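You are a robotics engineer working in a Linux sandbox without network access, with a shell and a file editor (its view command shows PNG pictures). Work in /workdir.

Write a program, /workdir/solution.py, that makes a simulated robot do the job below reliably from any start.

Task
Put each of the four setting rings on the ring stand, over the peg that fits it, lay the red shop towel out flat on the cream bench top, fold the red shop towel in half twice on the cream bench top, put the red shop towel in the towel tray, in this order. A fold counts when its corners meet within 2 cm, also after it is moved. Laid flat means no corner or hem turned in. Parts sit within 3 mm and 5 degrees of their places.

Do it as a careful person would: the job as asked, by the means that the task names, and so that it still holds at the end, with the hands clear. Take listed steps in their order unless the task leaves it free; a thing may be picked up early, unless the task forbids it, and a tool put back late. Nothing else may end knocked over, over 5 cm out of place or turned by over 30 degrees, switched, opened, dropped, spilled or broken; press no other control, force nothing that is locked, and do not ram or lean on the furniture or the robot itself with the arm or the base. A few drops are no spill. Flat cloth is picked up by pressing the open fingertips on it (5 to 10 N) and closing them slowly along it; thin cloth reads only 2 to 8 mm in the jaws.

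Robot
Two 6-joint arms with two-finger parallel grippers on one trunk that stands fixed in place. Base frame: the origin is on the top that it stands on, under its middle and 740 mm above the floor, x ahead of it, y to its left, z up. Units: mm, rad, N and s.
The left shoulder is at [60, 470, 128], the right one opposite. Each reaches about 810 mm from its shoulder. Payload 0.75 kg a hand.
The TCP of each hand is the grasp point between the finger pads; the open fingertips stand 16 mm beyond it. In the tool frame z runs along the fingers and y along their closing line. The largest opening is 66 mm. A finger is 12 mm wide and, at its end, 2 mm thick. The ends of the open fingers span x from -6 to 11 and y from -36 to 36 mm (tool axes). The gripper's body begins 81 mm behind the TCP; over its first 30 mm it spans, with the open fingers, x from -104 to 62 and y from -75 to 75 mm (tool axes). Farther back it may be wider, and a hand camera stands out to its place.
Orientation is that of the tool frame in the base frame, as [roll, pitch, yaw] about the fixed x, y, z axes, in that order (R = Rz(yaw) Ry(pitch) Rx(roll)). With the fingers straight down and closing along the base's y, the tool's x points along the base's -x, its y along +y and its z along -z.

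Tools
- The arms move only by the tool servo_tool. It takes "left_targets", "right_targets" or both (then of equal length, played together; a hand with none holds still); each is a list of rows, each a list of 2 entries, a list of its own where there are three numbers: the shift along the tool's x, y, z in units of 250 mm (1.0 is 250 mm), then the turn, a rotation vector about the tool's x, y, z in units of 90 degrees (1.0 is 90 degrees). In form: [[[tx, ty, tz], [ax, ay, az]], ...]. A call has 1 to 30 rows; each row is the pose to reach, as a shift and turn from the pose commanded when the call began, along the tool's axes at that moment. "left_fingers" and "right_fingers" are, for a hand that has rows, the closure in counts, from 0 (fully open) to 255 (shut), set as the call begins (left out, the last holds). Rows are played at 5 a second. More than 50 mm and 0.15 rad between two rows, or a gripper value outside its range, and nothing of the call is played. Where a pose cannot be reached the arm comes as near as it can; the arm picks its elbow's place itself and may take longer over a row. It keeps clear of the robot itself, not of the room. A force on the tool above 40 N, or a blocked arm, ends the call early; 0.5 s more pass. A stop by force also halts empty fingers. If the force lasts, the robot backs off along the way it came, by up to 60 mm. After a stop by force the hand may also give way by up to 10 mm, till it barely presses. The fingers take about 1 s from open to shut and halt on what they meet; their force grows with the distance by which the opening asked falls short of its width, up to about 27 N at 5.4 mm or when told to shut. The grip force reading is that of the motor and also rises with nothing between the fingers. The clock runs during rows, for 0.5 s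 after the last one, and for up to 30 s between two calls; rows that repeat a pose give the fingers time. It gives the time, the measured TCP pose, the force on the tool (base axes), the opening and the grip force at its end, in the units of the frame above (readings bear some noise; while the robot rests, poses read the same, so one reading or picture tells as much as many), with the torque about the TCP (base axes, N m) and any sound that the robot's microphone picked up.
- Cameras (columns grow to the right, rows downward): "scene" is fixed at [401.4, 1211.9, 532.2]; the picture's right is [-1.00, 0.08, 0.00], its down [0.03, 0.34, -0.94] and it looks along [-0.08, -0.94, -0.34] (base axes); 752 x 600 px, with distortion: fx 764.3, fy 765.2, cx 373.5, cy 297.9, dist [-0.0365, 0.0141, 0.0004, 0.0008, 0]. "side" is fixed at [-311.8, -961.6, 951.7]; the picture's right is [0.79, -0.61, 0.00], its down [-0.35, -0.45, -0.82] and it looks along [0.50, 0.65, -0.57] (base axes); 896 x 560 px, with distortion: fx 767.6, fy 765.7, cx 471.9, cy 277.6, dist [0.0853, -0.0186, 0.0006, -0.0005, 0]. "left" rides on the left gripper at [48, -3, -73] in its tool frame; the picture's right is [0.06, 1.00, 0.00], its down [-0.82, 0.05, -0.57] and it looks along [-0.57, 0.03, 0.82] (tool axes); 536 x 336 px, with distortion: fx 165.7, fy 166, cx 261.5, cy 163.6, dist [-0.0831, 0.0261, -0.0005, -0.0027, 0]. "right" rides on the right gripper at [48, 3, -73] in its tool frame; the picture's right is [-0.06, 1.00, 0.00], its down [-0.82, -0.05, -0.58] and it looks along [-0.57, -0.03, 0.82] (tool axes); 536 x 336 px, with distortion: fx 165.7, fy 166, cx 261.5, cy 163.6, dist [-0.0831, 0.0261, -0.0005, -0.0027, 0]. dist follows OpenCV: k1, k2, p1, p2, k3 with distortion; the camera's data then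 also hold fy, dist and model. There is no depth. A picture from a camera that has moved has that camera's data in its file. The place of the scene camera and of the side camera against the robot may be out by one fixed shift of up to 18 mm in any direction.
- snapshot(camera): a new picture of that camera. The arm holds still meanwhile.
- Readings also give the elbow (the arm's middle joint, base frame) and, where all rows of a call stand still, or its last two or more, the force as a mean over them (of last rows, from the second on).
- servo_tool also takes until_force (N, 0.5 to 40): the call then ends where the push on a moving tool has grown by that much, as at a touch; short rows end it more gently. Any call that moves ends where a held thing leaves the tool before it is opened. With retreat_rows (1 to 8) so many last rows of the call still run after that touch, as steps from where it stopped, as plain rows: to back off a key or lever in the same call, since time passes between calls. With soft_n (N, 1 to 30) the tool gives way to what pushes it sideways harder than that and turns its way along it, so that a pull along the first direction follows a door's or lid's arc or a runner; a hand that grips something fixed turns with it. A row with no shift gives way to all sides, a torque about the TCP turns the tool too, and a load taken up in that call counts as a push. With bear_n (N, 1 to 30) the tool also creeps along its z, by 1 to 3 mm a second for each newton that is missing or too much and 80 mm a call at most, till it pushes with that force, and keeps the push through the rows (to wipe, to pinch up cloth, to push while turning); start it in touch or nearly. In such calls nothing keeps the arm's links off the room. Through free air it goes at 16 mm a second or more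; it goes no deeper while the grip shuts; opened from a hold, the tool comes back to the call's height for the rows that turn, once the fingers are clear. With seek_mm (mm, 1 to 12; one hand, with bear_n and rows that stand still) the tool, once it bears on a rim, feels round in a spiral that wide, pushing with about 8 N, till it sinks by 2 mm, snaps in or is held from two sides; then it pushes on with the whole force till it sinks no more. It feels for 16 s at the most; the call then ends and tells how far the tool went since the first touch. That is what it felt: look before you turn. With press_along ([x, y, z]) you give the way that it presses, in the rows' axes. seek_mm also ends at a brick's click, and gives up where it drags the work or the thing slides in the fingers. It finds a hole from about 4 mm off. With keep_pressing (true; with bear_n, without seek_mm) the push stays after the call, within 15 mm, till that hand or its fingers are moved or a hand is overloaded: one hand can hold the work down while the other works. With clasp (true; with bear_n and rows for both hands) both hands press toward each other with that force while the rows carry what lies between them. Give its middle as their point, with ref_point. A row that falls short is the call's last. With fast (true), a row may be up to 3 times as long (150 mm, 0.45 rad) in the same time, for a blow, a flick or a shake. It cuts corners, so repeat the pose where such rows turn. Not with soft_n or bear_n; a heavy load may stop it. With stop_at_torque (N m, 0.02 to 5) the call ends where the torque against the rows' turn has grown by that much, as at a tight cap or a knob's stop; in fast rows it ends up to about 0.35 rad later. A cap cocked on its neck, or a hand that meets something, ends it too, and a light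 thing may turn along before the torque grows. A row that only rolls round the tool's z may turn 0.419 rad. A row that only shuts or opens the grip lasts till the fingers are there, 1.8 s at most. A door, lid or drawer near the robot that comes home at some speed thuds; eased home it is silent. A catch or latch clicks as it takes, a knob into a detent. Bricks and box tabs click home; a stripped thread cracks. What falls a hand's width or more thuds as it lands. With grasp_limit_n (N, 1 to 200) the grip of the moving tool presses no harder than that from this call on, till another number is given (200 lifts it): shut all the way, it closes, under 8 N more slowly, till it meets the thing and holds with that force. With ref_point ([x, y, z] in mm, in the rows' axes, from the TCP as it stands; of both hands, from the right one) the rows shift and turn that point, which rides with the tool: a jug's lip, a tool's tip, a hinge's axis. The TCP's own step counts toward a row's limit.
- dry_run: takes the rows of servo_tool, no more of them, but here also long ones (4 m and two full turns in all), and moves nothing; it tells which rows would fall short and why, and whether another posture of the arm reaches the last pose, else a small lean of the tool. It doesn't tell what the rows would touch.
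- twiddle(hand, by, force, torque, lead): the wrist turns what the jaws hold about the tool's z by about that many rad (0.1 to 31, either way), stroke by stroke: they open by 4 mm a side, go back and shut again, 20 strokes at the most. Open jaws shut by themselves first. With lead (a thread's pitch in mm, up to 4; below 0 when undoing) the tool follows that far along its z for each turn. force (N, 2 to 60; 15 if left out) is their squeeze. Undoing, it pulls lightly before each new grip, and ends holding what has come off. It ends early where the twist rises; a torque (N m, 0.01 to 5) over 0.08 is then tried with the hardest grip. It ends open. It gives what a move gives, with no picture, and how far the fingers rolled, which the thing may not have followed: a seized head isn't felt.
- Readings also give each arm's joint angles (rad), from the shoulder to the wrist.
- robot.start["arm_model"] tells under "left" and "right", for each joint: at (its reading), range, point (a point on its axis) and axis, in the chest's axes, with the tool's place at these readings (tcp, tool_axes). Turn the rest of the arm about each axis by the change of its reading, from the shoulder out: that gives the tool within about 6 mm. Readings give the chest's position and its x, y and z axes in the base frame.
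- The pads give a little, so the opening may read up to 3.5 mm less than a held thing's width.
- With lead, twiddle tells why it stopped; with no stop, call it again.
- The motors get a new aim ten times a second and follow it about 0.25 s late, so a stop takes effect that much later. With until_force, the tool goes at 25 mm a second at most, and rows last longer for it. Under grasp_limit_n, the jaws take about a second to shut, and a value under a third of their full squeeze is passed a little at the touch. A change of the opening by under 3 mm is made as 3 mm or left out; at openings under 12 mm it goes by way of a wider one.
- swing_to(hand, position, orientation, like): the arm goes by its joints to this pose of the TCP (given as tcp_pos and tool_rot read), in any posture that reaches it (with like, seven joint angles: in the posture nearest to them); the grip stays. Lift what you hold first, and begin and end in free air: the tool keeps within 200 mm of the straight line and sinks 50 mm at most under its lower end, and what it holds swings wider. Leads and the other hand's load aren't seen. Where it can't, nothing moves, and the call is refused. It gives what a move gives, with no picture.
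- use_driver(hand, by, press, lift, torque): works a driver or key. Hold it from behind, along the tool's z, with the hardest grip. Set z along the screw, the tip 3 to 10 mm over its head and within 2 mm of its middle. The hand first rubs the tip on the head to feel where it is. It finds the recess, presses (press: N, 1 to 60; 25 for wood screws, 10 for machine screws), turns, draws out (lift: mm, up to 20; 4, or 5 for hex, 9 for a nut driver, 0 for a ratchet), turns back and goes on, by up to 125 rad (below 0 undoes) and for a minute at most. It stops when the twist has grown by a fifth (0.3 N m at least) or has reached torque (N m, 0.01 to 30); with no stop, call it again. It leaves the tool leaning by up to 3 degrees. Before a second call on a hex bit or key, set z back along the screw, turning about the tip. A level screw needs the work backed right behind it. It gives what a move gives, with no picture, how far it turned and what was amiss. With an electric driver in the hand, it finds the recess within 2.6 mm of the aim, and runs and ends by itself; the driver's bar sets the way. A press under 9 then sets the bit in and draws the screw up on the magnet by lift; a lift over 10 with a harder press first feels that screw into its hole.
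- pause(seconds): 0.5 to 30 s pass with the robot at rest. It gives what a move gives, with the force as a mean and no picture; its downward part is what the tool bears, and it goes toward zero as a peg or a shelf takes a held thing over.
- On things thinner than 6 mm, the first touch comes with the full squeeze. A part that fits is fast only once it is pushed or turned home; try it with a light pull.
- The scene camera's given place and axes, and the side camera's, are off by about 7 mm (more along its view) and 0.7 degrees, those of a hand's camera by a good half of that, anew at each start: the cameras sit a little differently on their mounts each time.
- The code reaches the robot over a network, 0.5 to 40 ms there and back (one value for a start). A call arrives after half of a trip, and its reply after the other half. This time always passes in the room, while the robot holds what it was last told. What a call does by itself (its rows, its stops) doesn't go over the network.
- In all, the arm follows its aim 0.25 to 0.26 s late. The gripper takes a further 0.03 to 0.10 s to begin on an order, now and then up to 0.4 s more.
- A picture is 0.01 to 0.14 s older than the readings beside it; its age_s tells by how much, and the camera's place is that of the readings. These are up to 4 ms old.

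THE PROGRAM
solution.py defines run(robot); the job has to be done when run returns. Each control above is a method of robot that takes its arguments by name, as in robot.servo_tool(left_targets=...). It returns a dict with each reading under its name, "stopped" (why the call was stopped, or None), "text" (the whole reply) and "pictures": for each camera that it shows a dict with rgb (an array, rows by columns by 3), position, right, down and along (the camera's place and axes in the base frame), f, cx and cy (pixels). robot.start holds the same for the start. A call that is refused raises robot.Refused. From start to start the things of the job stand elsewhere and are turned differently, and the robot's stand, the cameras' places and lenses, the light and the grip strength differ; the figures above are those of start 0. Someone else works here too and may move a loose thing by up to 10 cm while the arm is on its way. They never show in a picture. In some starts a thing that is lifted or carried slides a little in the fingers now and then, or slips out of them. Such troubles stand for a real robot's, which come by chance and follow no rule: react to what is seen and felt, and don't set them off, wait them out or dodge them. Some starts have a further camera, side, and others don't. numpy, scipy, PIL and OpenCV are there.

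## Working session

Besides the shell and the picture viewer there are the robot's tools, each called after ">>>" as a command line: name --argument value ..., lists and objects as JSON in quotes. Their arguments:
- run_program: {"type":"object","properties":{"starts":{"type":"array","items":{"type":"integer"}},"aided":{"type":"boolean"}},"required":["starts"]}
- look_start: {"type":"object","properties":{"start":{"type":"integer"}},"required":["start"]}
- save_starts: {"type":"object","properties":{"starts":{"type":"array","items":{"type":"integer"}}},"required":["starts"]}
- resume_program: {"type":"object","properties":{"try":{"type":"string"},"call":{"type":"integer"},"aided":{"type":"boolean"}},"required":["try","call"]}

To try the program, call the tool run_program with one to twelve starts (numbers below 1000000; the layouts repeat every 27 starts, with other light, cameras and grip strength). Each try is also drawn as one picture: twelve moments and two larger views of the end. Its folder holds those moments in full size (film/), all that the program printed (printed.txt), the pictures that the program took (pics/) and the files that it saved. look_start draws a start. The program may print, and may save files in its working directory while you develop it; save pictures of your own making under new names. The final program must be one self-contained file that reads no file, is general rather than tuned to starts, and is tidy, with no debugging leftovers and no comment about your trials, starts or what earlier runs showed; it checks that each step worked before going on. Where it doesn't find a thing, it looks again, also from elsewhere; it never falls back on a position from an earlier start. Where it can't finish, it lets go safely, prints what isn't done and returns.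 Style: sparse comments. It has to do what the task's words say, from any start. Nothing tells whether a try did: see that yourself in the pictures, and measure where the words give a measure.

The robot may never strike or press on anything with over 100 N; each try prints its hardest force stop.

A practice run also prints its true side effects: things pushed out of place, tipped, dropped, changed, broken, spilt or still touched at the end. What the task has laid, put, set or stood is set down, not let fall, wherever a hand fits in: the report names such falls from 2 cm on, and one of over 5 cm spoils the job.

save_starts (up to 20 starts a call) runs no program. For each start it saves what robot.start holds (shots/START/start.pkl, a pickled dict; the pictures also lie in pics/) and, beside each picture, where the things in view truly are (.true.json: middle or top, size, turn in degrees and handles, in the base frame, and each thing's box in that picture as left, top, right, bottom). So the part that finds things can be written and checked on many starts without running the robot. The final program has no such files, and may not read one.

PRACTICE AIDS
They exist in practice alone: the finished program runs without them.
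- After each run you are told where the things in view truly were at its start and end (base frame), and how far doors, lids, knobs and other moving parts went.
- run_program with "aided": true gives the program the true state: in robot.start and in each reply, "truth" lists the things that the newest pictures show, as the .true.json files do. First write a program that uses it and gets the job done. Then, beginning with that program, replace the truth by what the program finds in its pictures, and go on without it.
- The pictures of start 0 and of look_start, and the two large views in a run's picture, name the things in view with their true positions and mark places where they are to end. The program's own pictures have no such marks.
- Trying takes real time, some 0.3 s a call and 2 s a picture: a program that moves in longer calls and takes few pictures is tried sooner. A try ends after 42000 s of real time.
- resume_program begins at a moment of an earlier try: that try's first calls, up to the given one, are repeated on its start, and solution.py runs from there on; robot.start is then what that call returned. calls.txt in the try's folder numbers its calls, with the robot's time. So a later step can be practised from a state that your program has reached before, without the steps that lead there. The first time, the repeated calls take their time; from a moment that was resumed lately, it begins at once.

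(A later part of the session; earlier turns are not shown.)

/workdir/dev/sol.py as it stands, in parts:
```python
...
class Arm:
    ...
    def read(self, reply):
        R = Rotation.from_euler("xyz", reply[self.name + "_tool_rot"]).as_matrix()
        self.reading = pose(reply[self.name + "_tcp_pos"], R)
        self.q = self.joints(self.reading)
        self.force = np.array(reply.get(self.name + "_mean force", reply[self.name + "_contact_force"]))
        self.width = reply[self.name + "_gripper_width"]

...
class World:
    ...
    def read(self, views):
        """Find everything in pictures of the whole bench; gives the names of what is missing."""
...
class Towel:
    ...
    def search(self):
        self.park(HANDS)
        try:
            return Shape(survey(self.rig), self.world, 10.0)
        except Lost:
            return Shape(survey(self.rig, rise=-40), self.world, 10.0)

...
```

View /tmp/m.png

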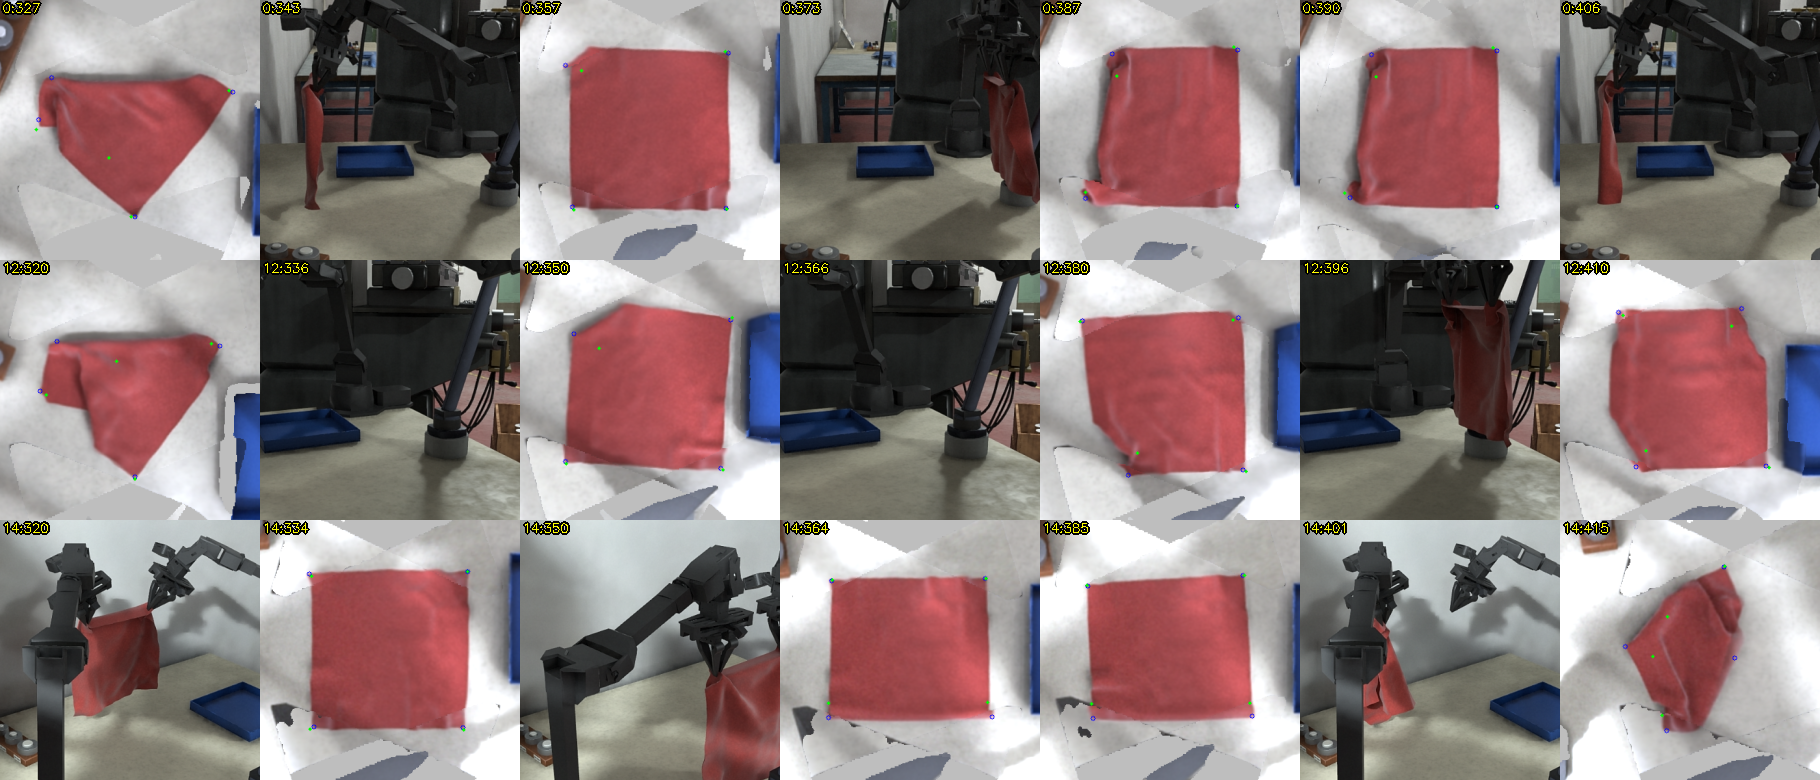

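```bash
cd /workdir && cat > dev/pinches.py <<'E'
import sys,re,glob,numpy as np
rows=[]
for d in sorted(glob.glob('/workdir/runs/%s_start*'%sys.argv[1])):
    P={}; L=open(d+'/log.txt').read().splitlines()
    for k,l in enumerate(L):
        m=re.search(r'\[(\d+) .*(pressed|shut) (left|right) at \[(.*?)\] err \[(.*?)\] closing (\S+) lean (\S+) F (\S+) w (\S+)',l)
        if not m: continue
        n,w,h,at,err,cl,lean,F,wd=m.groups(); err=np.array(err.split(),float)
        if w=='pressed': P[h]=(err,float(F))
        else:
            pair=any(' shut ' in x for x in (L[k-1],L[k+1] if k+1<len(L) else ''))
            rows.append((float(wd),'%s:%s %s %s at %-12s lean %s  press z %5.1f xy %4.1f F %5.1f | shut z %5.1f cl %5s F %5s w %s'%(d.split('start')[-1],n,h[0],'2' if pair else '1',at,lean,P[h][0][2],np.hypot(*P[h][0][:2]),P[h][1],err[2],cl,F,wd),pair,float(lean),P[h][0][2],P[h][1]))
rows.sort(key=lambda r:r[0])
for r in rows[:int(sys.argv[2])]: print(r[1])
A=np.array([(r[0],*r[2:]) for r in rows])
for pair in (0,1):
    for lo,hi in ((0,.05),(.05,.25),(.25,1)):
        s=(A[:,1]==pair)&(A[:,2]>=lo)&(A[:,2]<hi); print('pair',pair,'lean',lo,hi,s.sum(),'miss',(A[s,0]<1).sum())
g=A[:,0]>=1; print('good z',np.percentile(A[g,3],[10,50,90]),'F',np.percentile(A[g,4],[10,50,90]))
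E
python3 dev/pinches.py 039 20; grep -h -B8 "no room to lift" runs/039_start{0,5,13,16}/log.txt | grep -E "hem|shut" | cut -c1-130
```

```text
0:432 r 2 at 406. -49.    lean 0.00  press z   1.4 xy  1.3 F   9.9 | shut z   1.6 cl   0.7 F  9.94 w 0.00
1:406 r 2 at 297.  79.    lean 0.30  press z   2.8 xy  4.0 F   7.1 | shut z   2.2 cl   2.7 F  8.74 w 0.00
12:443 l 2 at 166.  95.    lean 0.00  press z   0.5 xy  0.7 F  11.0 | shut z   0.3 cl  -1.5 F  9.92 w 0.00
12:464 l 2 at 164.  90.    lean 0.00  press z   0.9 xy  0.8 F  10.7 | shut z   0.8 cl  -1.6 F  9.57 w 0.00
13:405 l 2 at 134. -72.    lean 0.00  press z   1.7 xy  7.0 F   5.2 | shut z   1.8 cl  -4.0 F  9.70 w 0.00
14:263 l 1 at 381. 478.    lean 0.00  press z   3.4 xy  3.2 F  10.4 | shut z   3.4 cl   0.1 F 11.05 w 0.00
14:376 r 2 at 200. -80.    lean 0.00  press z   1.8 xy  1.8 F  10.8 | shut z   1.7 cl   1.6 F 10.00 w 0.00
15:293 l 2 at 291. -29.    lean 0.00  press z   2.4 xy  2.9 F   8.9 | shut z   2.1 cl   0.1 F  9.79 w 0.00
15:365 l 2 at 401. 114.    lean 0.00  press z   1.5 xy  3.2 F  10.2 | shut z   1.8 cl  -2.9 F  9.70 w 0.00
16:327 r 2 at 290.   8.    lean 0.00  press z   1.4 xy  1.6 F  10.8 | shut z   1.3 cl   0.9 F  9.49 w 0.00
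16:424 r 2 at 302.  84.    lean 0.30  press z   2.6 xy  5.6 F   5.8 | shut z   2.2 cl   2.8 F  9.50 w 0.00
19:292 l 1 at 411. 471.    lean 0.00  press z   0.7 xy  3.4 F   8.6 | shut z   1.1 cl  -0.5 F 11.92 w 0.00
19:321 r 1 at 302.   8.    lean 0.00  press z   1.9 xy  2.7 F   9.8 | shut z   2.1 cl  -3.1 F  9.76 w 0.00
19:358 r 2 at 368. -38.    lean 0.00  press z   1.5 xy  1.3 F  10.5 | shut z   1.6 cl   0.6 F  9.70 w 0.00
2:418 l 2 at 309.  15.    lean 0.00  press z   1.7 xy  2.6 F   9.4 | shut z   1.5 cl  -1.2 F  9.00 w 0.00
12:422 l 2 at 165.  95.    lean 0.00  press z   0.8 xy  0.4 F  10.8 | shut z   0.4 cl  -1.9 F 10.00 w 0.10
15:314 l 2 at 392. 169.    lean 0.00  press z   2.2 xy  3.7 F   9.1 | shut z   2.4 cl   3.2 F 10.33 w 0.80
14:397 r 2 at 198. -73.    lean 0.00  press z   1.9 xy  1.9 F  10.0 | shut z   1.6 cl   1.8 F  9.83 w 1.40
16:445 r 2 at 304.  87.    lean 0.30  press z   2.8 xy  5.5 F   5.4 | shut z   2.3 cl   3.5 F  9.54 w 1.60
14:427 r 2 at 322.  46.    lean 0.10  press z   2.7 xy  3.7 F   7.9 | shut z   3.0 cl   6.9 F  9.26 w 1.70
pair 0 lean 0 0.05 34 miss 3
pair 0 lean 0.05 0.25 2 miss 0
pair 0 lean 0.25 1 3 miss 0
pair 1 lean 0 0.05 98 miss 12
pair 1 lean 0.05 0.25 13 miss 0
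pair 1 lean 0.25 1 7 miss 2
good z [0.6 2.  3.5] F [ 6.053  9.65  10.894]
[453 733s]   shut left at [ 162. -100.] err [11.4 -2.4  0.5] closing 11.4 lean 0.10 F 12.71 w 3.40
[453 733s]   shut right at [336. -95.] err [-4.6  2.7  1.1] closing 4.5 lean 0.00 F 9.21 w 6.30
[338 526s]   shut left at [380. 139.] err [ -4.  -13.4   1. ] closing -13.4 lean 0.00 F 9.37 w 6.90
[338 526s]   shut right at [287.  -8.] err [4.6 9.6 1.8] closing 10.5 lean 0.00 F 9.34 w 3.00
[354 555s]   shut left at [345. -19.] err [ 6.8 -2.5  2.1] closing -7.0 lean 0.00 F 9.73 w 5.30
[354 555s]   shut right at [ 488. -118.] err [-10.8  14.5   2.7] closing 17.1 lean 0.00 F 9.49 w 2.90
[348 554s]   shut left at [377. 151.] err [ -8.  -12.1   2.9] closing -14.5 lean 0.00 F 9.69 w 4.20
[348 554s]   shut right at [290.   0.] err [2.9 7.7 1.6] closing 8.2 lean 0.00 F 9.49 w 4.20
[369 593s]   shut left at [299. -33.] err [11.4 -0.7  2.1] closing -10.5 lean 0.00 F 9.83 w 2.80
[369 593s]   shut right at [ 453. -114.] err [-8.8 15.2  1.4] closing 14.9 lean 0.00 F 9.75 w 3.20
```

```bash
cd /workdir && ls && wc -l src/*.py dev/*.py && cat src/a_core.py
```

```text
dev
pics
runs
shots
solution.py
src
start0
   537 src/a_core.py
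   116 src/b_calib.py
   317 src/c_scene.py
   341 src/d_rings.py
   122 src/e_shape.py
   397 src/f_towel.py
    14 dev/batch.py
    12 dev/build.py
    77 dev/dbg.py
    38 dev/fit.py
    27 dev/fit2.py
    26 dev/lay.py
    13 dev/layouts.py
    51 dev/lib.py
    11 dev/mont.py
    35 dev/off.py
    19 dev/pinches.py
    21 dev/play.py
    33 dev/play2.py
    93 dev/sfm.py
  1832 dev/sol.py
    11 dev/t1.py
    14 dev/t10.py
    15 dev/t11.py
    21 dev/t12.py
    12 dev/t2.py
    14 dev/t3.py
    21 dev/t4.py
    25 dev/t5.py
    41 dev/t6.py
    30 dev/t7.py
    12 dev/t8.py
    10 dev/t9.py
    19 dev/trace.py
    29 dev/vis.py
     7 dev/x_c1.py
    19 dev/x_c10.py
    25 dev/x_c11.py
     8 dev/x_c12.py
    11 dev/x_c2.py
    10 dev/x_c3.py
     8 dev/x_c4.py
    17 dev/x_c5.py
    17 dev/x_c6.py
     7 dev/x_c7.py
    17 dev/x_c8.py
    21 dev/x_c9.py
    16 dev/x_cal.py
    18 dev/x_f1.py
    14 dev/x_f2.py
    19 dev/x_f3.py
     4 dev/x_f4.py
    19 dev/x_f5.py
    12 dev/x_f6.py
    13 dev/x_r1.py
     9 dev/x_r2.py
     9 dev/x_set.py
    31 dev/x_t1.py
    28 dev/x_tmp.py
     2 dev/xlib.py
   132 dev/xlib_old.py
  4899 total
"""Rings onto their pegs, then spread, fold and stow the shop towel."""
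import itertools

import cv2
import numpy as np
from scipy.optimize import least_squares
from scipy.spatial.transform import Rotation

cv2.setNumThreads(1)

HANDS = ("left", "right")
JOINTS = [0, 1, 3, 4, 5, 6]
UP = np.array([0.0, 0.0, 1.0])
OPEN = 66.0
TIP = 16.0
CLEAR = 125.0


class Trouble(Exception):
    """A step did not work out."""


class Lost(Trouble):
    """A thing is not where it was."""


class Missed(Trouble):
    """The fingers shut on nothing."""


class Refusal(Trouble):
    """The robot would not make a move."""


# ---------------------------------------------------------------- geometry

def rot(v):
    return cv2.Rodrigues(np.asarray(v, float))[0]


def rot_y(a):
    c, s = np.cos(a), np.sin(a)
    return np.array([[c, 0, s], [0, 1, 0], [-s, 0, c]])


def rot_z(a):
    c, s = np.cos(a), np.sin(a)
    return np.array([[c, -s, 0], [s, c, 0], [0, 0, 1]])


def turn_of(R):
    return Rotation.from_matrix(R).as_rotvec()


def pose(p, R):
    T = np.eye(4)
    T[:3, :3], T[:3, 3] = R, p
    return T


def invert(T):
    return pose(-T[:3, :3].T @ T[:3, 3], T[:3, :3].T)


def carry(T, points):
    return np.asarray(points, float) @ T[:3, :3].T + T[:3, 3]


def shifted(T, d):
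    return pose(T[:3, 3] + d, T[:3, :3])


def blend(A, B, t):
    R = A[:3, :3] @ rot(t * turn_of(A[:3, :3].T @ B[:3, :3]))
    return pose(A[:3, 3] + t * (B[:3, 3] - A[:3, 3]), R)


def gap(A, B):
    """Distance and angle between two poses."""
    c = (np.sum(A[:3, :3] * B[:3, :3]) - 1) / 2
    return norm(A[:3, 3] - B[:3, 3]), np.arccos(np.clip(c, -1, 1))


def norm(v):
    return np.linalg.norm(v, axis=-1)


def unit(v):
    v = np.asarray(v, float)
    return v / np.maximum(norm(v), 1e-9)[..., None]


def way(a):
    return np.stack([np.cos(a), np.sin(a)], -1)


def bearing(v):
    return np.arctan2(v[..., 1], v[..., 0])


def wrap(a):
    return (a + np.pi) % (2 * np.pi) - np.pi


def across(v):
    return np.stack([-v[..., 1], v[..., 0]], -1)


def at(xy, z):
    xy = np.asarray(xy, float)[..., :2]
    return np.concatenate([xy, np.broadcast_to(z, xy.shape[:-1])[..., None]], -1)


def frame(place):
    """The pose of a thing that stands at (x, y, turn)."""
    return pose(at(place, 0.0), rot_z(place[2]))


def compass(n):
    return way(np.arange(n) * 2 * np.pi / n)


def attitude(heading, lean=0.0, toward=None):
    """Fingers down, camera facing `heading`, fingers leaning by `lean` to `toward`."""
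    toward = heading if toward is None else toward
    return rot_z(toward) @ rot_y(-lean) @ rot_z(heading - toward) @ np.diag([-1.0, 1.0, -1.0])


# ---------------------------------------------------------------- arms

class Arm:
    """Kinematics of one arm, its calibration and what it was last told."""

    def __init__(self, name, start):
        model = start["arm_model"][name]
        points = np.array(model["point"])[JOINTS]
        q = np.array(model["at"])[JOINTS]
        self.name = name
        self.limits = np.array(model["range"])[JOINTS]
        self.sign = np.sign(model["axis"][0][2])
        self.shoulder = points[1] + start["chest position"]
        self.upper = (rot_z(self.sign * q[0]) @ rot_y(q[1])).T @ (points[2] - points[1]) * [1, 0, 1]
        self.fore = norm(points[4] - points[2])
        self.hand = norm(np.array(model["tcp"]) - points[4])
        self.rest = pose(self.shoulder * [1, 1, 0] + [260, 0, 280], attitude(0.0))
        self.offset = np.zeros(6)
        self.mount_given = None
        self.mount_error = np.eye(4)
        self.read(start)
        self.forget_command()

    def read(self, reply):
        R = Rotation.from_euler("xyz", reply[self.name + "_tool_rot"]).as_matrix()
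        self.reading = pose(reply[self.name + "_tcp_pos"], R)
        self.q = self.joints(self.reading)
        self.force = np.array(reply.get(self.name + "_mean force", reply[self.name + "_contact_force"]))
        self.width = reply[self.name + "_gripper_width"]

    def forget_command(self):
        self.command = self.q - (self.play(self.q, 1) + self.play(self.q, -1)) / 2
        self.in_step = False

    def strayed(self):
        lag = self.q - self.command
        return np.any(lag < self.play(self.q, 1) - 0.03) or np.any(lag > self.play(self.q, -1) + 0.03)

    def tool(self, q):
        base = rot_z(self.sign * q[0])
        elbow = base @ rot_y(q[1] + q[2])
        R = elbow @ rot_z(self.sign * q[3]) @ rot_y(q[4]) @ rot_z(self.sign * q[5])
        p = self.shoulder + base @ rot_y(q[1]) @ self.upper + elbow[:, 2] * self.fore + R[:, 2] * self.hand
        return pose(p, R)

    def joints(self, T):
        w = T[:3, 3] - self.hand * T[:3, 2] - self.shoulder
        a, b, d = norm(self.upper), self.fore, norm(w)
        crank = np.arctan2(self.upper[0], self.upper[2])
        bend = np.arccos(np.clip((d * d - a * a - b * b) / (2 * a * b), -1, 1))
        slope = np.arctan2(np.hypot(w[0], w[1]), w[2]) - np.arctan2(b * np.sin(bend), a + b * np.cos(bend))
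        swing = np.arctan2(w[1], w[0])
        R = (rot_z(swing) @ rot_y(slope + bend)).T @ T[:3, :3]
        roll, pitch = np.arctan2(R[1, 2], R[0, 2]), np.arccos(np.clip(R[2, 2], -1, 1))
        spin = np.arctan2(R[2, 1], -R[2, 0])
        return np.array([self.sign * swing, slope - crank, bend + crank, self.sign * roll, pitch, self.sign * spin])

    def stretch(self, T):
        return norm(T[:3, 3] - self.hand * T[:3, 2] - self.shoulder)

    def reaches(self, T, stretch=586.0):
        if not 170 < self.stretch(T) < stretch:
            return False
        q, margin = self.joints(T) - self.offset, np.array([0.1, 0.05, 0.1, 0.1, 0.08, 0.18])
        inside = np.all(q > self.limits[:, 0] + margin) and np.all(q < self.limits[:, 1] - margin)
        return bool(inside and q[4] > 0.15 and abs(q[3]) < 1.9)

    def can_follow(self, route):
        """Whether all poses are in reach, without a joint having to swing round between them."""
        q = np.array([self.joints(T) for T in route])
        return all(self.reaches(T, 600) for T in route[1:]) and np.abs(np.diff(q, axis=0)).max() < 2.0

    def play(self, q, direction):
        """How far each joint stays off its command after moving that way."""
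        out = norm((rot_y(q[1]) @ self.upper + rot_y(q[1] + q[2])[:, 2] * self.fore)[:1])
        rising = np.array([-3.0, 2.0, -1.0, -3.0, -4.0, -4.0])
        falling = np.array([3.0, 0.085 * out, 16.0, 3.0, 4.0, 4.0])
        return np.where(np.asarray(direction) > 0, rising, falling) / 1000

    @property
    def true(self):
        return self.tool(self.q + self.offset)

    @property
    def mount(self):
        return self.mount_given @ self.mount_error

    def outward(self, p):
        return bearing(np.asarray(p, float)[:2] - self.shoulder[:2])

    def span(self, p):
        return norm(np.asarray(p, float)[..., :2] - self.shoulder[:2])


class Rig:
    """Moves and pictures, all in calibrated poses."""

    def __init__(self, robot):
        self.robot = robot
        self.arms = {h: Arm(h, robot.start) for h in HANDS}
        self.stopped = None
        for h, arm in self.arms.items():
            arm.mount_given = invert(arm.reading) @ View(robot.start["pictures"][h]).T

    def call(self, tool, **arguments):
        try:
            reply = getattr(self.robot, tool)(**arguments)
        except self.robot.Refused as refusal:
            raise Refusal(str(refusal))
        for arm in self.arms.values():
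            arm.read(reply)
        self.stopped = reply["stopped"]
        return reply

    def pause(self, seconds=0.5):
        self.call("pause", seconds=seconds)

    def look(self, hand):
        view = View(self.robot.snapshot(camera=hand)["pictures"][hand])
        view.arm = arm = self.arms[hand]
        view.q = arm.joints(view.T @ invert(arm.mount_given))
        view.width = arm.width
        view.place()
        dbg_view(view)  #DBG
        return view

    def send(self, paths, widths=None, **options):
        """Play joint commands as rows."""
        rows = max(len(p) for p in paths.values())
        paths = {h: list(p) + [p[-1]] * (rows - len(p)) for h, p in paths.items()}
        for first in range(0, rows, 30):
            arguments = dict(options)
            for h, path in paths.items():
                arm = self.arms[h]
                back = invert(arm.tool(arm.command))
                steps = [back @ arm.tool(q) for q in path[first:first + 30]]
                arguments[h + "_targets"] = [
                    [(D[:3, 3] / 250).tolist(), (turn_of(D[:3, :3]) / (np.pi / 2)).tolist()] for D in steps]
                if widths and h in widths:
                    arguments[h + "_fingers"] = int(round(255 * (1 - np.clip(widths[h] / OPEN, 0, 1))))
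            self.call("servo_tool", **arguments)
            for h, path in paths.items():
                self.arms[h].command = path[first:first + 30][-1]
                dbg_stray(self.arms[h], options)  #DBG
                if self.stopped or "bear_n" in options or self.arms[h].strayed():
                    self.arms[h].forget_command()
            if self.stopped:
                raise Trouble(self.stopped)

    def follow(self, paths, rest=1, **options):
        """Follow true joint paths, leading each joint by its play."""
        commands = {}
        for h, path in paths.items():
            arm = self.arms[h]
            last, lag, commands[h] = arm.q, arm.q - arm.command, []
            for q in path:
                q = q - arm.offset
                step = q - last
                if np.abs(step).max() > 1.0:
                    raise Refusal("the wrist can't follow that way")
                room = np.minimum(4 * np.abs(step), 0.02)
                lag = lag + np.clip(arm.play(q, step) - lag, -room, room)
                commands[h].append(q - lag)
                last = q
            commands[h] += commands[h][-1:] * rest
        self.send(self.within_row_limits(commands), **options)

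    def within_row_limits(self, commands):
        rows = max(len(p) for p in commands.values())
        paths = {h: [self.arms[h].command] + p + p[-1:] * (rows - len(p)) for h, p in commands.items()}
        out = {h: [] for h in paths}
        for k in range(rows):
            gaps = [gap(self.arms[h].tool(p[k]), self.arms[h].tool(p[k + 1])) for h, p in paths.items()]
            n = int(max(max(d / 47, a / 0.14) for d, a in gaps)) + 1
            for h, p in paths.items():
                out[h] += [p[k] + (p[k + 1] - p[k]) * (i + 1) / n for i in range(n)]
        return out

    def move(self, goals, step=30.0, **options):
        """Straight moves through one pose or a list of poses a hand, the hands in time."""
        goals = {h: [self.arms[h].true] + (g if isinstance(g, list) else [g]) for h, g in goals.items()}
        paths = {h: [] for h in goals}
        for k in range(len(next(iter(goals.values()))) - 1):
            gaps = [gap(g[k], g[k + 1]) for g in goals.values()]
            n = int(max(max(d / step, a / 0.11) for d, a in gaps)) + 1
            for h, g in goals.items():
                paths[h] += [self.arms[h].joints(blend(g[k], g[k + 1], (i + 1) / n)) for i in range(n)]
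        self.follow(paths, **options)

    def travel(self, goals, floor=0.0, step=42.0, **options):
        """Go by the joints, rising to `floor` first and coming down from it last."""
        routes = {}
        for h, goal in goals.items():
            arm = self.arms[h]
            routes[h] = [arm.true, self.raised(arm, arm.true, floor), self.raised(arm, goal, floor), goal]
        if not all(self.arms[h].in_step for h in goals):
            self.move({h: r[1] for h, r in routes.items()})
            for h in goals:
                self.get_in_step(h)
                routes[h][0] = routes[h][1] = self.arms[h].true
        paths = {h: [] for h in goals}
        for k in range(3):
            ends = {h: [self.arms[h].joints(T) for T in r[k:k + 2]] for h, r in routes.items()}
            size = max(max(gap(r[k], r[k + 1])[0] / step, np.abs(ends[h][1] - ends[h][0]).max() / 0.125)
                       for h, r in routes.items())
            n = int(np.ceil(size - 0.05))
            for h, (a, b) in ends.items():
                for i in range(n):
                    t = (i + 1) / n
                    on_line = self.arms[h].joints(blend(routes[h][k], routes[h][k + 1], t))
                    paths[h].append(a + (b - a) * t if k == 1 else on_line)
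        if not next(iter(paths.values())):
            paths = {h: [self.arms[h].joints(goal)] for h, goal in goals.items()}
        self.follow(paths, **options)

    @staticmethod
    def raised(arm, T, z):
        """The pose lifted to height z, drawn toward the shoulder as far as reach demands."""
        if T[2, 3] >= z:
            return T
        T = pose(at(T[:3, 3], z), T[:3, :3])
        for _ in range(40):
            if arm.stretch(T) < 598:
                break
            T = shifted(T, -5 * at(way(arm.outward(T[:3, 3])), 0))
        return T

    def get_in_step(self, hand, goal=None):
        """Rows count from the commanded pose, which only an absolute move makes known."""
        arm = self.arms[hand]
        if goal is None and arm.in_step:
            return
        q = arm.command
        if goal is not None:
            q = arm.joints(goal) - arm.offset
            q = q - arm.play(q, q - arm.q)
        T = arm.tool(q)
        try:
            self.call("swing_to", hand=hand, position=T[:3, 3].tolist(), like=np.insert(q, 2, 0.0).tolist(),
                      orientation=Rotation.from_matrix(T[:3, :3]).as_euler("xyz").tolist())
        except Refusal:
            dbg('swing refused')  #DBG
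            return None if goal is None else self.move({hand: goal}, step=10)
        arm.command, arm.in_step = q, True
        if self.stopped:
            arm.forget_command()
            raise Trouble(self.stopped)

    def creep(self, hand, goals):
        """Go through close-set poses one call each, learning the joints' play on the way."""
        arm, joint, extra = self.arms[hand], np.arange(6), np.zeros((2, 6))
        for goal in goals:
            q = arm.joints(goal) - arm.offset
            step = q - arm.q
            moving, side = np.abs(step) * [450, 450, 380, 200, 200, 60] > 0.25, (step > 0).astype(int)
            lag, expected = arm.q - arm.command, arm.play(q, step)
            command = np.where(moving, q - expected - extra[side, joint], arm.command)
            n = int(gap(arm.true, goal)[0] / 6) + 1
            first = arm.command + np.where(moving, lag - expected - extra[side, joint], 0) * 0.7
            rows = [first + (command - first) * (k + 1) / n for k in range(n)]
            self.send(self.within_row_limits({hand: rows + rows[-1:]}))
            extra[side, joint] = np.where(moving, arm.q - arm.command - expected, extra[side, joint])
            dbg('    creep', arm.true[:3, 3] - goal[:3, 3], np.degrees(gap(arm.true, goal)[1]), 'F', arm.force)  #DBG

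    def grip(self, widths, rows=5, **options):
        self.send({h: [self.arms[h].command] * rows for h in widths}, widths, **options)

    def press(self, hand, force, rows=4, wiggle=0.0, twist=0.0):
        """Bear straight down, circling and twisting a little if asked."""
        arm = self.arms[hand]
        T, t = arm.tool(arm.command), np.linspace(0, 1, rows)
        circle = way(5 * np.pi * t) * np.minimum(1, 3 * np.minimum(t, 1 - t))[:, None]
        path = [arm.joints(pose(T[:3, 3] + at(wiggle * d, 0), rot_z(twist * d[0]) @ T[:3, :3])) for d in circle]
        self.send({hand: path}, bear_n=force, press_along=(-T[2, :3]).tolist())

    def make_room(self, hand):
        """Send the other arm to its resting place."""
        for h, arm in self.arms.items():
            if h != hand and gap(arm.true, arm.rest)[0] > 40:
                self.travel({h: arm.rest}, floor=CLEAR, rest=0)


# ---------------------------------------------------------------- pictures

class View:
    """One picture with its camera."""

    def __init__(self, picture):
        self.rgb = np.ascontiguousarray(picture["rgb"])
        self.K = np.array([[picture["f"], 0, picture["cx"]],
                           [0, picture.get("fy", picture["f"]), picture["cy"]], [0, 0, 1.0]])
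        self.dist = np.array(picture.get("dist", np.zeros(5)), float)
        u, _, v = np.linalg.svd(np.array([picture["right"], picture["down"], picture["along"]], float).T)
        self.T = pose(picture["position"], u @ v)
        self.arm = self.q = self.width = self.tool = self.bench = None

    def place(self):
        self.tool = self.arm.tool(self.q + self.arm.offset)
        self.T = self.tool @ self.arm.mount

    @property
    def eye(self):
        return self.T[:3, 3]

    def project(self, points):
        c = (np.asarray(points, np.float32) - self.eye.astype(np.float32)) @ self.T[:3, :3].astype(np.float32)
        z = np.maximum(c[..., 2], 1e-3)
        x, y = c[..., 0] / z, c[..., 1] / z
        lost = (x * x + y * y > 6) | (z < 1)
        x, y = np.where(lost, 0, x), np.where(lost, 0, y)
        r = x * x + y * y
        k1, k2, p1, p2, k3 = self.dist.tolist()
        g = 1 + r * (k1 + r * (k2 + r * k3))
        u = (x * g + 2 * p1 * x * y + p2 * (r + 2 * x * x)) * float(self.K[0, 0]) + float(self.K[0, 2])
        v = (y * g + p1 * (r + 2 * y * y) + 2 * p2 * x * y) * float(self.K[1, 1]) + float(self.K[1, 2])
        return np.stack([np.where(lost, -999, u), np.where(lost, -999, v)], -1)

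    def rays(self, pixels):
        pixels = np.asarray(pixels, float)
        n = cv2.undistortPointsIter(pixels.reshape(-1, 1, 2), self.K, self.dist, None, None, (3, 20, 1e-6))
        return at(n.reshape(pixels.shape), 1.0) @ self.T[:3, :3].T

    def hit(self, pixels, z=0.0):
        d = self.rays(pixels)
        return self.eye + d * ((z - self.eye[2]) / np.minimum(d[..., 2], -1e-3))[..., None]

    def sample(self, image, points, outside=0):
        uv = self.project(points)
        flat = uv if uv.ndim == 3 else uv.reshape(1, -1, 2)
        out = cv2.remap(image, flat, None, cv2.INTER_LINEAR, borderValue=(outside,) * 4)
        return out.reshape(uv.shape[:-1] + image.shape[2:])

    def grain(self, points):
        """Size on the bench of one pixel, in mm."""
        depth = np.abs((points - self.eye) @ self.T[:3, 2])
        return depth / self.K[0, 0] * np.sqrt(depth / self.eye[2])

    def tones(self, blur=0.7):
        """Log brightness, redness and blueness against the bench's own colour."""
        log = np.log(cv2.GaussianBlur(self.rgb.astype(np.float32), (0, 0), blur) + 6)
        tone = np.stack([log.mean(2), log[..., 0] - log[..., 1], log[..., 2] - log[..., 1]], -1)
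        if self.bench is None:
            t = tone[::4, ::4].reshape(-1, 3)
            h, w = tone.shape[:2]
            p = self.hit(np.stack(np.meshgrid(np.arange(0, w, 4), np.arange(0, h, 4)), -1).reshape(-1, 2))
            pale = (np.abs(t[:, 1]) < 0.25) & (np.abs(t[:, 2] + 0.15) < 0.35) & (t[:, 0] > np.log(60))
            near = pale & (p[:, 0] > 0) & (p[:, 0] < 660) & (np.abs(p[:, 1]) < 530)
            chosen = t[near] if near.sum() > 100 else t[pale] if pale.any() else t
            self.bench = np.median(chosen, 0)
        return tone - self.bench

    def unhidden(self, blur=0.7):
        """The tones, unknown where the robot hides the scene."""
        tone = self.tones(blur)
        light, red, blue = np.moveaxis(self.tones(1.3), -1, 0)
        dark = (np.abs(red) < 0.2) & (np.abs(blue) < 0.35) & ((light < -1.25) | (light < -0.6) & (blue > 0.045))
        labels = cv2.connectedComponents(dark.astype(np.uint8))[1]
        rim = np.unique(np.r_[labels[0], labels[-1], labels[:, 0], labels[:, -1]])
        tone[grow(grow(np.isin(labels, rim[rim > 0]), 6), -3)] = np.nan
        return tone

    def cover(self, points):
        """Mask of the hull of some points in the picture."""
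        hull = cv2.convexHull(np.round(self.project(points)).astype(np.int32).reshape(-1, 2))
        return cv2.fillConvexPoly(np.zeros(self.rgb.shape[:2], np.uint8), hull, 1) > 0


class Grid:
    """A regular raster over the bench; rows run along x and columns along y."""

    def __init__(self, low, high, cell):
        self.low, self.cell = np.array(low, float), cell
        axes = [np.arange(a, b, cell, dtype=np.float32) for a, b in zip(low, high)]
        self.xy = np.stack(np.meshgrid(*axes, indexing="ij"), -1)
        self.shape = self.xy.shape[:2]

    def points(self, z=0.0):
        return at(self.xy, z).astype(np.float32)

    def place(self, index):
        return self.low + np.asarray(index, float) * self.cell

    def value(self, image, xy, outside=0):
        index = ((np.asarray(xy)[..., 1::-1] - self.low[::-1]) / self.cell).astype(np.float32)
        flat = index if index.ndim == 3 else index.reshape(1, -1, 2)
        out = cv2.remap(np.asarray(image, np.float32), flat, None, cv2.INTER_LINEAR, borderValue=(outside,) * 4)
        return out.reshape(index.shape[:-1] + image.shape[2:])

    def polygon(self, corners):
        mask = np.zeros(self.shape, np.uint8)
        index = (np.asarray(corners)[:, 1::-1] - self.low[::-1]) / self.cell
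        return cv2.fillPoly(mask, [np.round(index * 16).astype(np.int32)], 1, shift=4) > 0


def blur(image, sigma):
    return cv2.GaussianBlur(np.asarray(image, np.float32), (0, 0), sigma)


def grow(mask, radius):
    """Dilate, or erode for a negative radius."""
    disc = cv2.getStructuringElement(cv2.MORPH_ELLIPSE, (2 * abs(radius) + 1,) * 2)
    return (cv2.dilate if radius > 0 else cv2.erode)(mask.astype(np.uint8), disc) > 0


def largest(mask):
    n, labels, stats, _ = cv2.connectedComponentsWithStats(mask.astype(np.uint8))
    return labels == 1 + np.argmax(stats[1:, cv2.CC_STAT_AREA]) if n > 1 else mask
```

```bash
cd /workdir && cat src/e_shape.py
```

```text
# ---------------------------------------------------------------- the towel's outline

SIDE = 308.0


class Shape:
    """The towel as seen from above, with the four-cornered figure that fits it best."""

    def __init__(self, views, world, z=2.0):
        grid = Grid(world.low, world.high, 1.5)
        points, total, weights = grid.points(z), 0.0, 1e-12
        for view in views:
            tone = view.sample(view.unhidden(0.5), points, np.nan)
            weight = np.isfinite(tone[..., 0]) * (view.eye[2] / norm(points - view.eye)) ** 10 / view.eye[2] ** 2
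            total, weights = total + np.nan_to_num(tone) * weight[..., None], weights + weight
        mask = largest(grow(grow(is_red(total / weights[..., None]), 2), -2))
        if mask.sum() * grid.cell ** 2 < 4000:
            raise Lost("can't see the towel")
        rim = max(cv2.findContours(mask.astype(np.uint8), cv2.RETR_EXTERNAL, cv2.CHAIN_APPROX_NONE)[0], key=len)
        self.rim = grid.place(rim[:, 0, ::-1])
        self.grid, self.mask = grid, grid.polygon(self.rim)
        self.hidden = self.rim[grid.value(grow(weights < 1e-11, 3), self.rim) > 0.5]
        self.inside = grid.xy[self.mask]
        self.centre, self.area = self.inside.mean(0), len(self.inside) * (grid.cell / SIDE) ** 2
        turn = rectangle_of(grid, self.mask)[0][2]
        self.corners = np.array([self.extreme(way(turn + (k + 0.5) * np.pi / 2)) for k in range(4)])
        self.sides = [Side(self.rim, self.corners[k - 1], self.corners[k]) for k in range(4)]
        dbg_shape(self, total / weights[..., None])  #DBG

    def extreme(self, direction):
        reach = self.rim @ direction
        return self.rim[reach > reach.max() - 1.2].mean(0) + 2 * direction

    def side(self, direction):
        return max(self.sides, key=lambda side: side.out @ direction)

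    def straights(self):
        """Fairly straight stretches of the outline that are no longer than a hem."""
        bends = np.vstack([cv2.approxPolyDP(self.rim.astype(np.float32), 5, True)[:, 0], self.corners])
        sides = [Side(self.rim, a, b) for a, b in itertools.permutations(bends, 2) if 205 < norm(a - b) < SIDE + 20]
        return [side for side in sides if side.bow < 22 and np.ptp(side.s[np.abs(side.t) < 22]) < SIDE + 30]

    def depth(self, xy):
        inner = cv2.distanceTransform(self.mask.astype(np.uint8), cv2.DIST_L2, 5) * self.grid.cell
        return self.grid.value(inner, xy)

    def beside(self, tip, turn, ear, width):
        """A spot just inside the outline, `ear` from a tip going one way round, and the way out there."""
        rim = np.roll(self.rim, -norm(self.rim - tip).argmin(), 0)[::turn]
        first, last = [np.argmax(norm(rim - tip) > ear + d * width / 2) for d in (-1, 1)]
        ends, out = rim[[first, last]], across(unit(rim[last] - rim[first]))
        spots = [(self.depth(ends - inset * d).min(), ends.mean(0) - inset * d, d)
                 for d in (out, -out) for inset in (6, 10, 14)]
        return max(spots, key=lambda spot: spot[0])

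    def misfit(self, direction, long, wide):
        """By how many mm it differs from a rectangle that is `long` in that direction."""
        wrong = [side.length - (long if abs(side.along @ direction) > 0.7 else wide) for side in self.sides]
        diagonals = norm(self.corners[:2] - self.corners[2:])
        return max(np.abs(wrong).max(), max(side.bow for side in self.sides), np.ptp(diagonals) / 2)


class Side:
    """A stretch of the outline between two corners, counterclockwise."""

    def __init__(self, rim, start, end):
        self.start, self.length, self.along = start, norm(end - start), unit(end - start)
        self.out = -across(self.along)
        self.s, self.t = (rim - start) @ self.along, (rim - start) @ self.out
        self.bow = max(abs(self.offset(s)) for s in np.linspace(0.04, 0.96, 24) * self.length)

    def offset(self, s):
        near = np.abs(self.s - s) < 2
        return self.t[near].max() if near.any() else -SIDE

    def point(self, s, inset):
        t = np.median([self.offset(s + d) for d in (-14, -7, 0, 7, 14)])
        return self.start + s * self.along + (t - inset) * self.out

    def middle(self, inset):
        """Halfway between the neighbouring sides."""
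        s = self.s[(self.t < -10) & (self.t > -45)]
        ends = [part for part in (s[s < self.length / 4], s[s > self.length * 3 / 4]) if len(part)]
        return self.point(np.mean([np.median(e) for e in ends]) if len(ends) == 2 else self.length / 2, inset)


# middle and half size of the parts of a hand, in its tool frame
HAND_BOXES = np.array([[0, 0, -7, 9, 40, 23], [0, 0, -55, 20, 60, 26], [0, 0, -96, 35, 75, 15],
                       [-62, 0, -115, 63, 25, 35], [32, 0, -90, 32, 20, 25], [0, 0, -185, 42, 42, 75]], float)
HAND_CLOUD = np.vstack([box[:3] + box[3:] * list(itertools.product((-1, 0, 1), repeat=3)) for box in HAND_BOXES])


def hand_gap(A, B):
    """Room between two hands."""
    clouds = np.vstack([carry(invert(A) @ B, HAND_CLOUD), carry(invert(B) @ A, HAND_CLOUD)])
    return solid_gap(np.abs(clouds[:, None] - HAND_BOXES[:, :3]) - HAND_BOXES[:, 3:]).min()


def tip_pose(point, R):
    return pose(np.asarray(point, float) - TIP * R[:, 2], R)


def tip_of(T):
    return carry(T, [0, 0, TIP])


def reaching(arm, point, R):
    """The fingertips at a point, leaning out from the shoulder as far as reach demands."""
    axis = at(across(way(arm.outward(point))), 0)
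    for lean in np.arange(0, 1.5, 0.02):
        T = tip_pose(point, rot(-lean * axis) @ R)
        if arm.stretch(T) < 580:
            break
    return T


def drape(length, travel, low):
    """Distances and heights that bring hanging cloth down while its lower end is kept dragging."""
    t = np.linspace(0, 1, 9)
    return zip(length * np.sin(t * np.pi / 2) + (travel - length) * t, low + (length - low) * np.cos(t * np.pi / 2))
```

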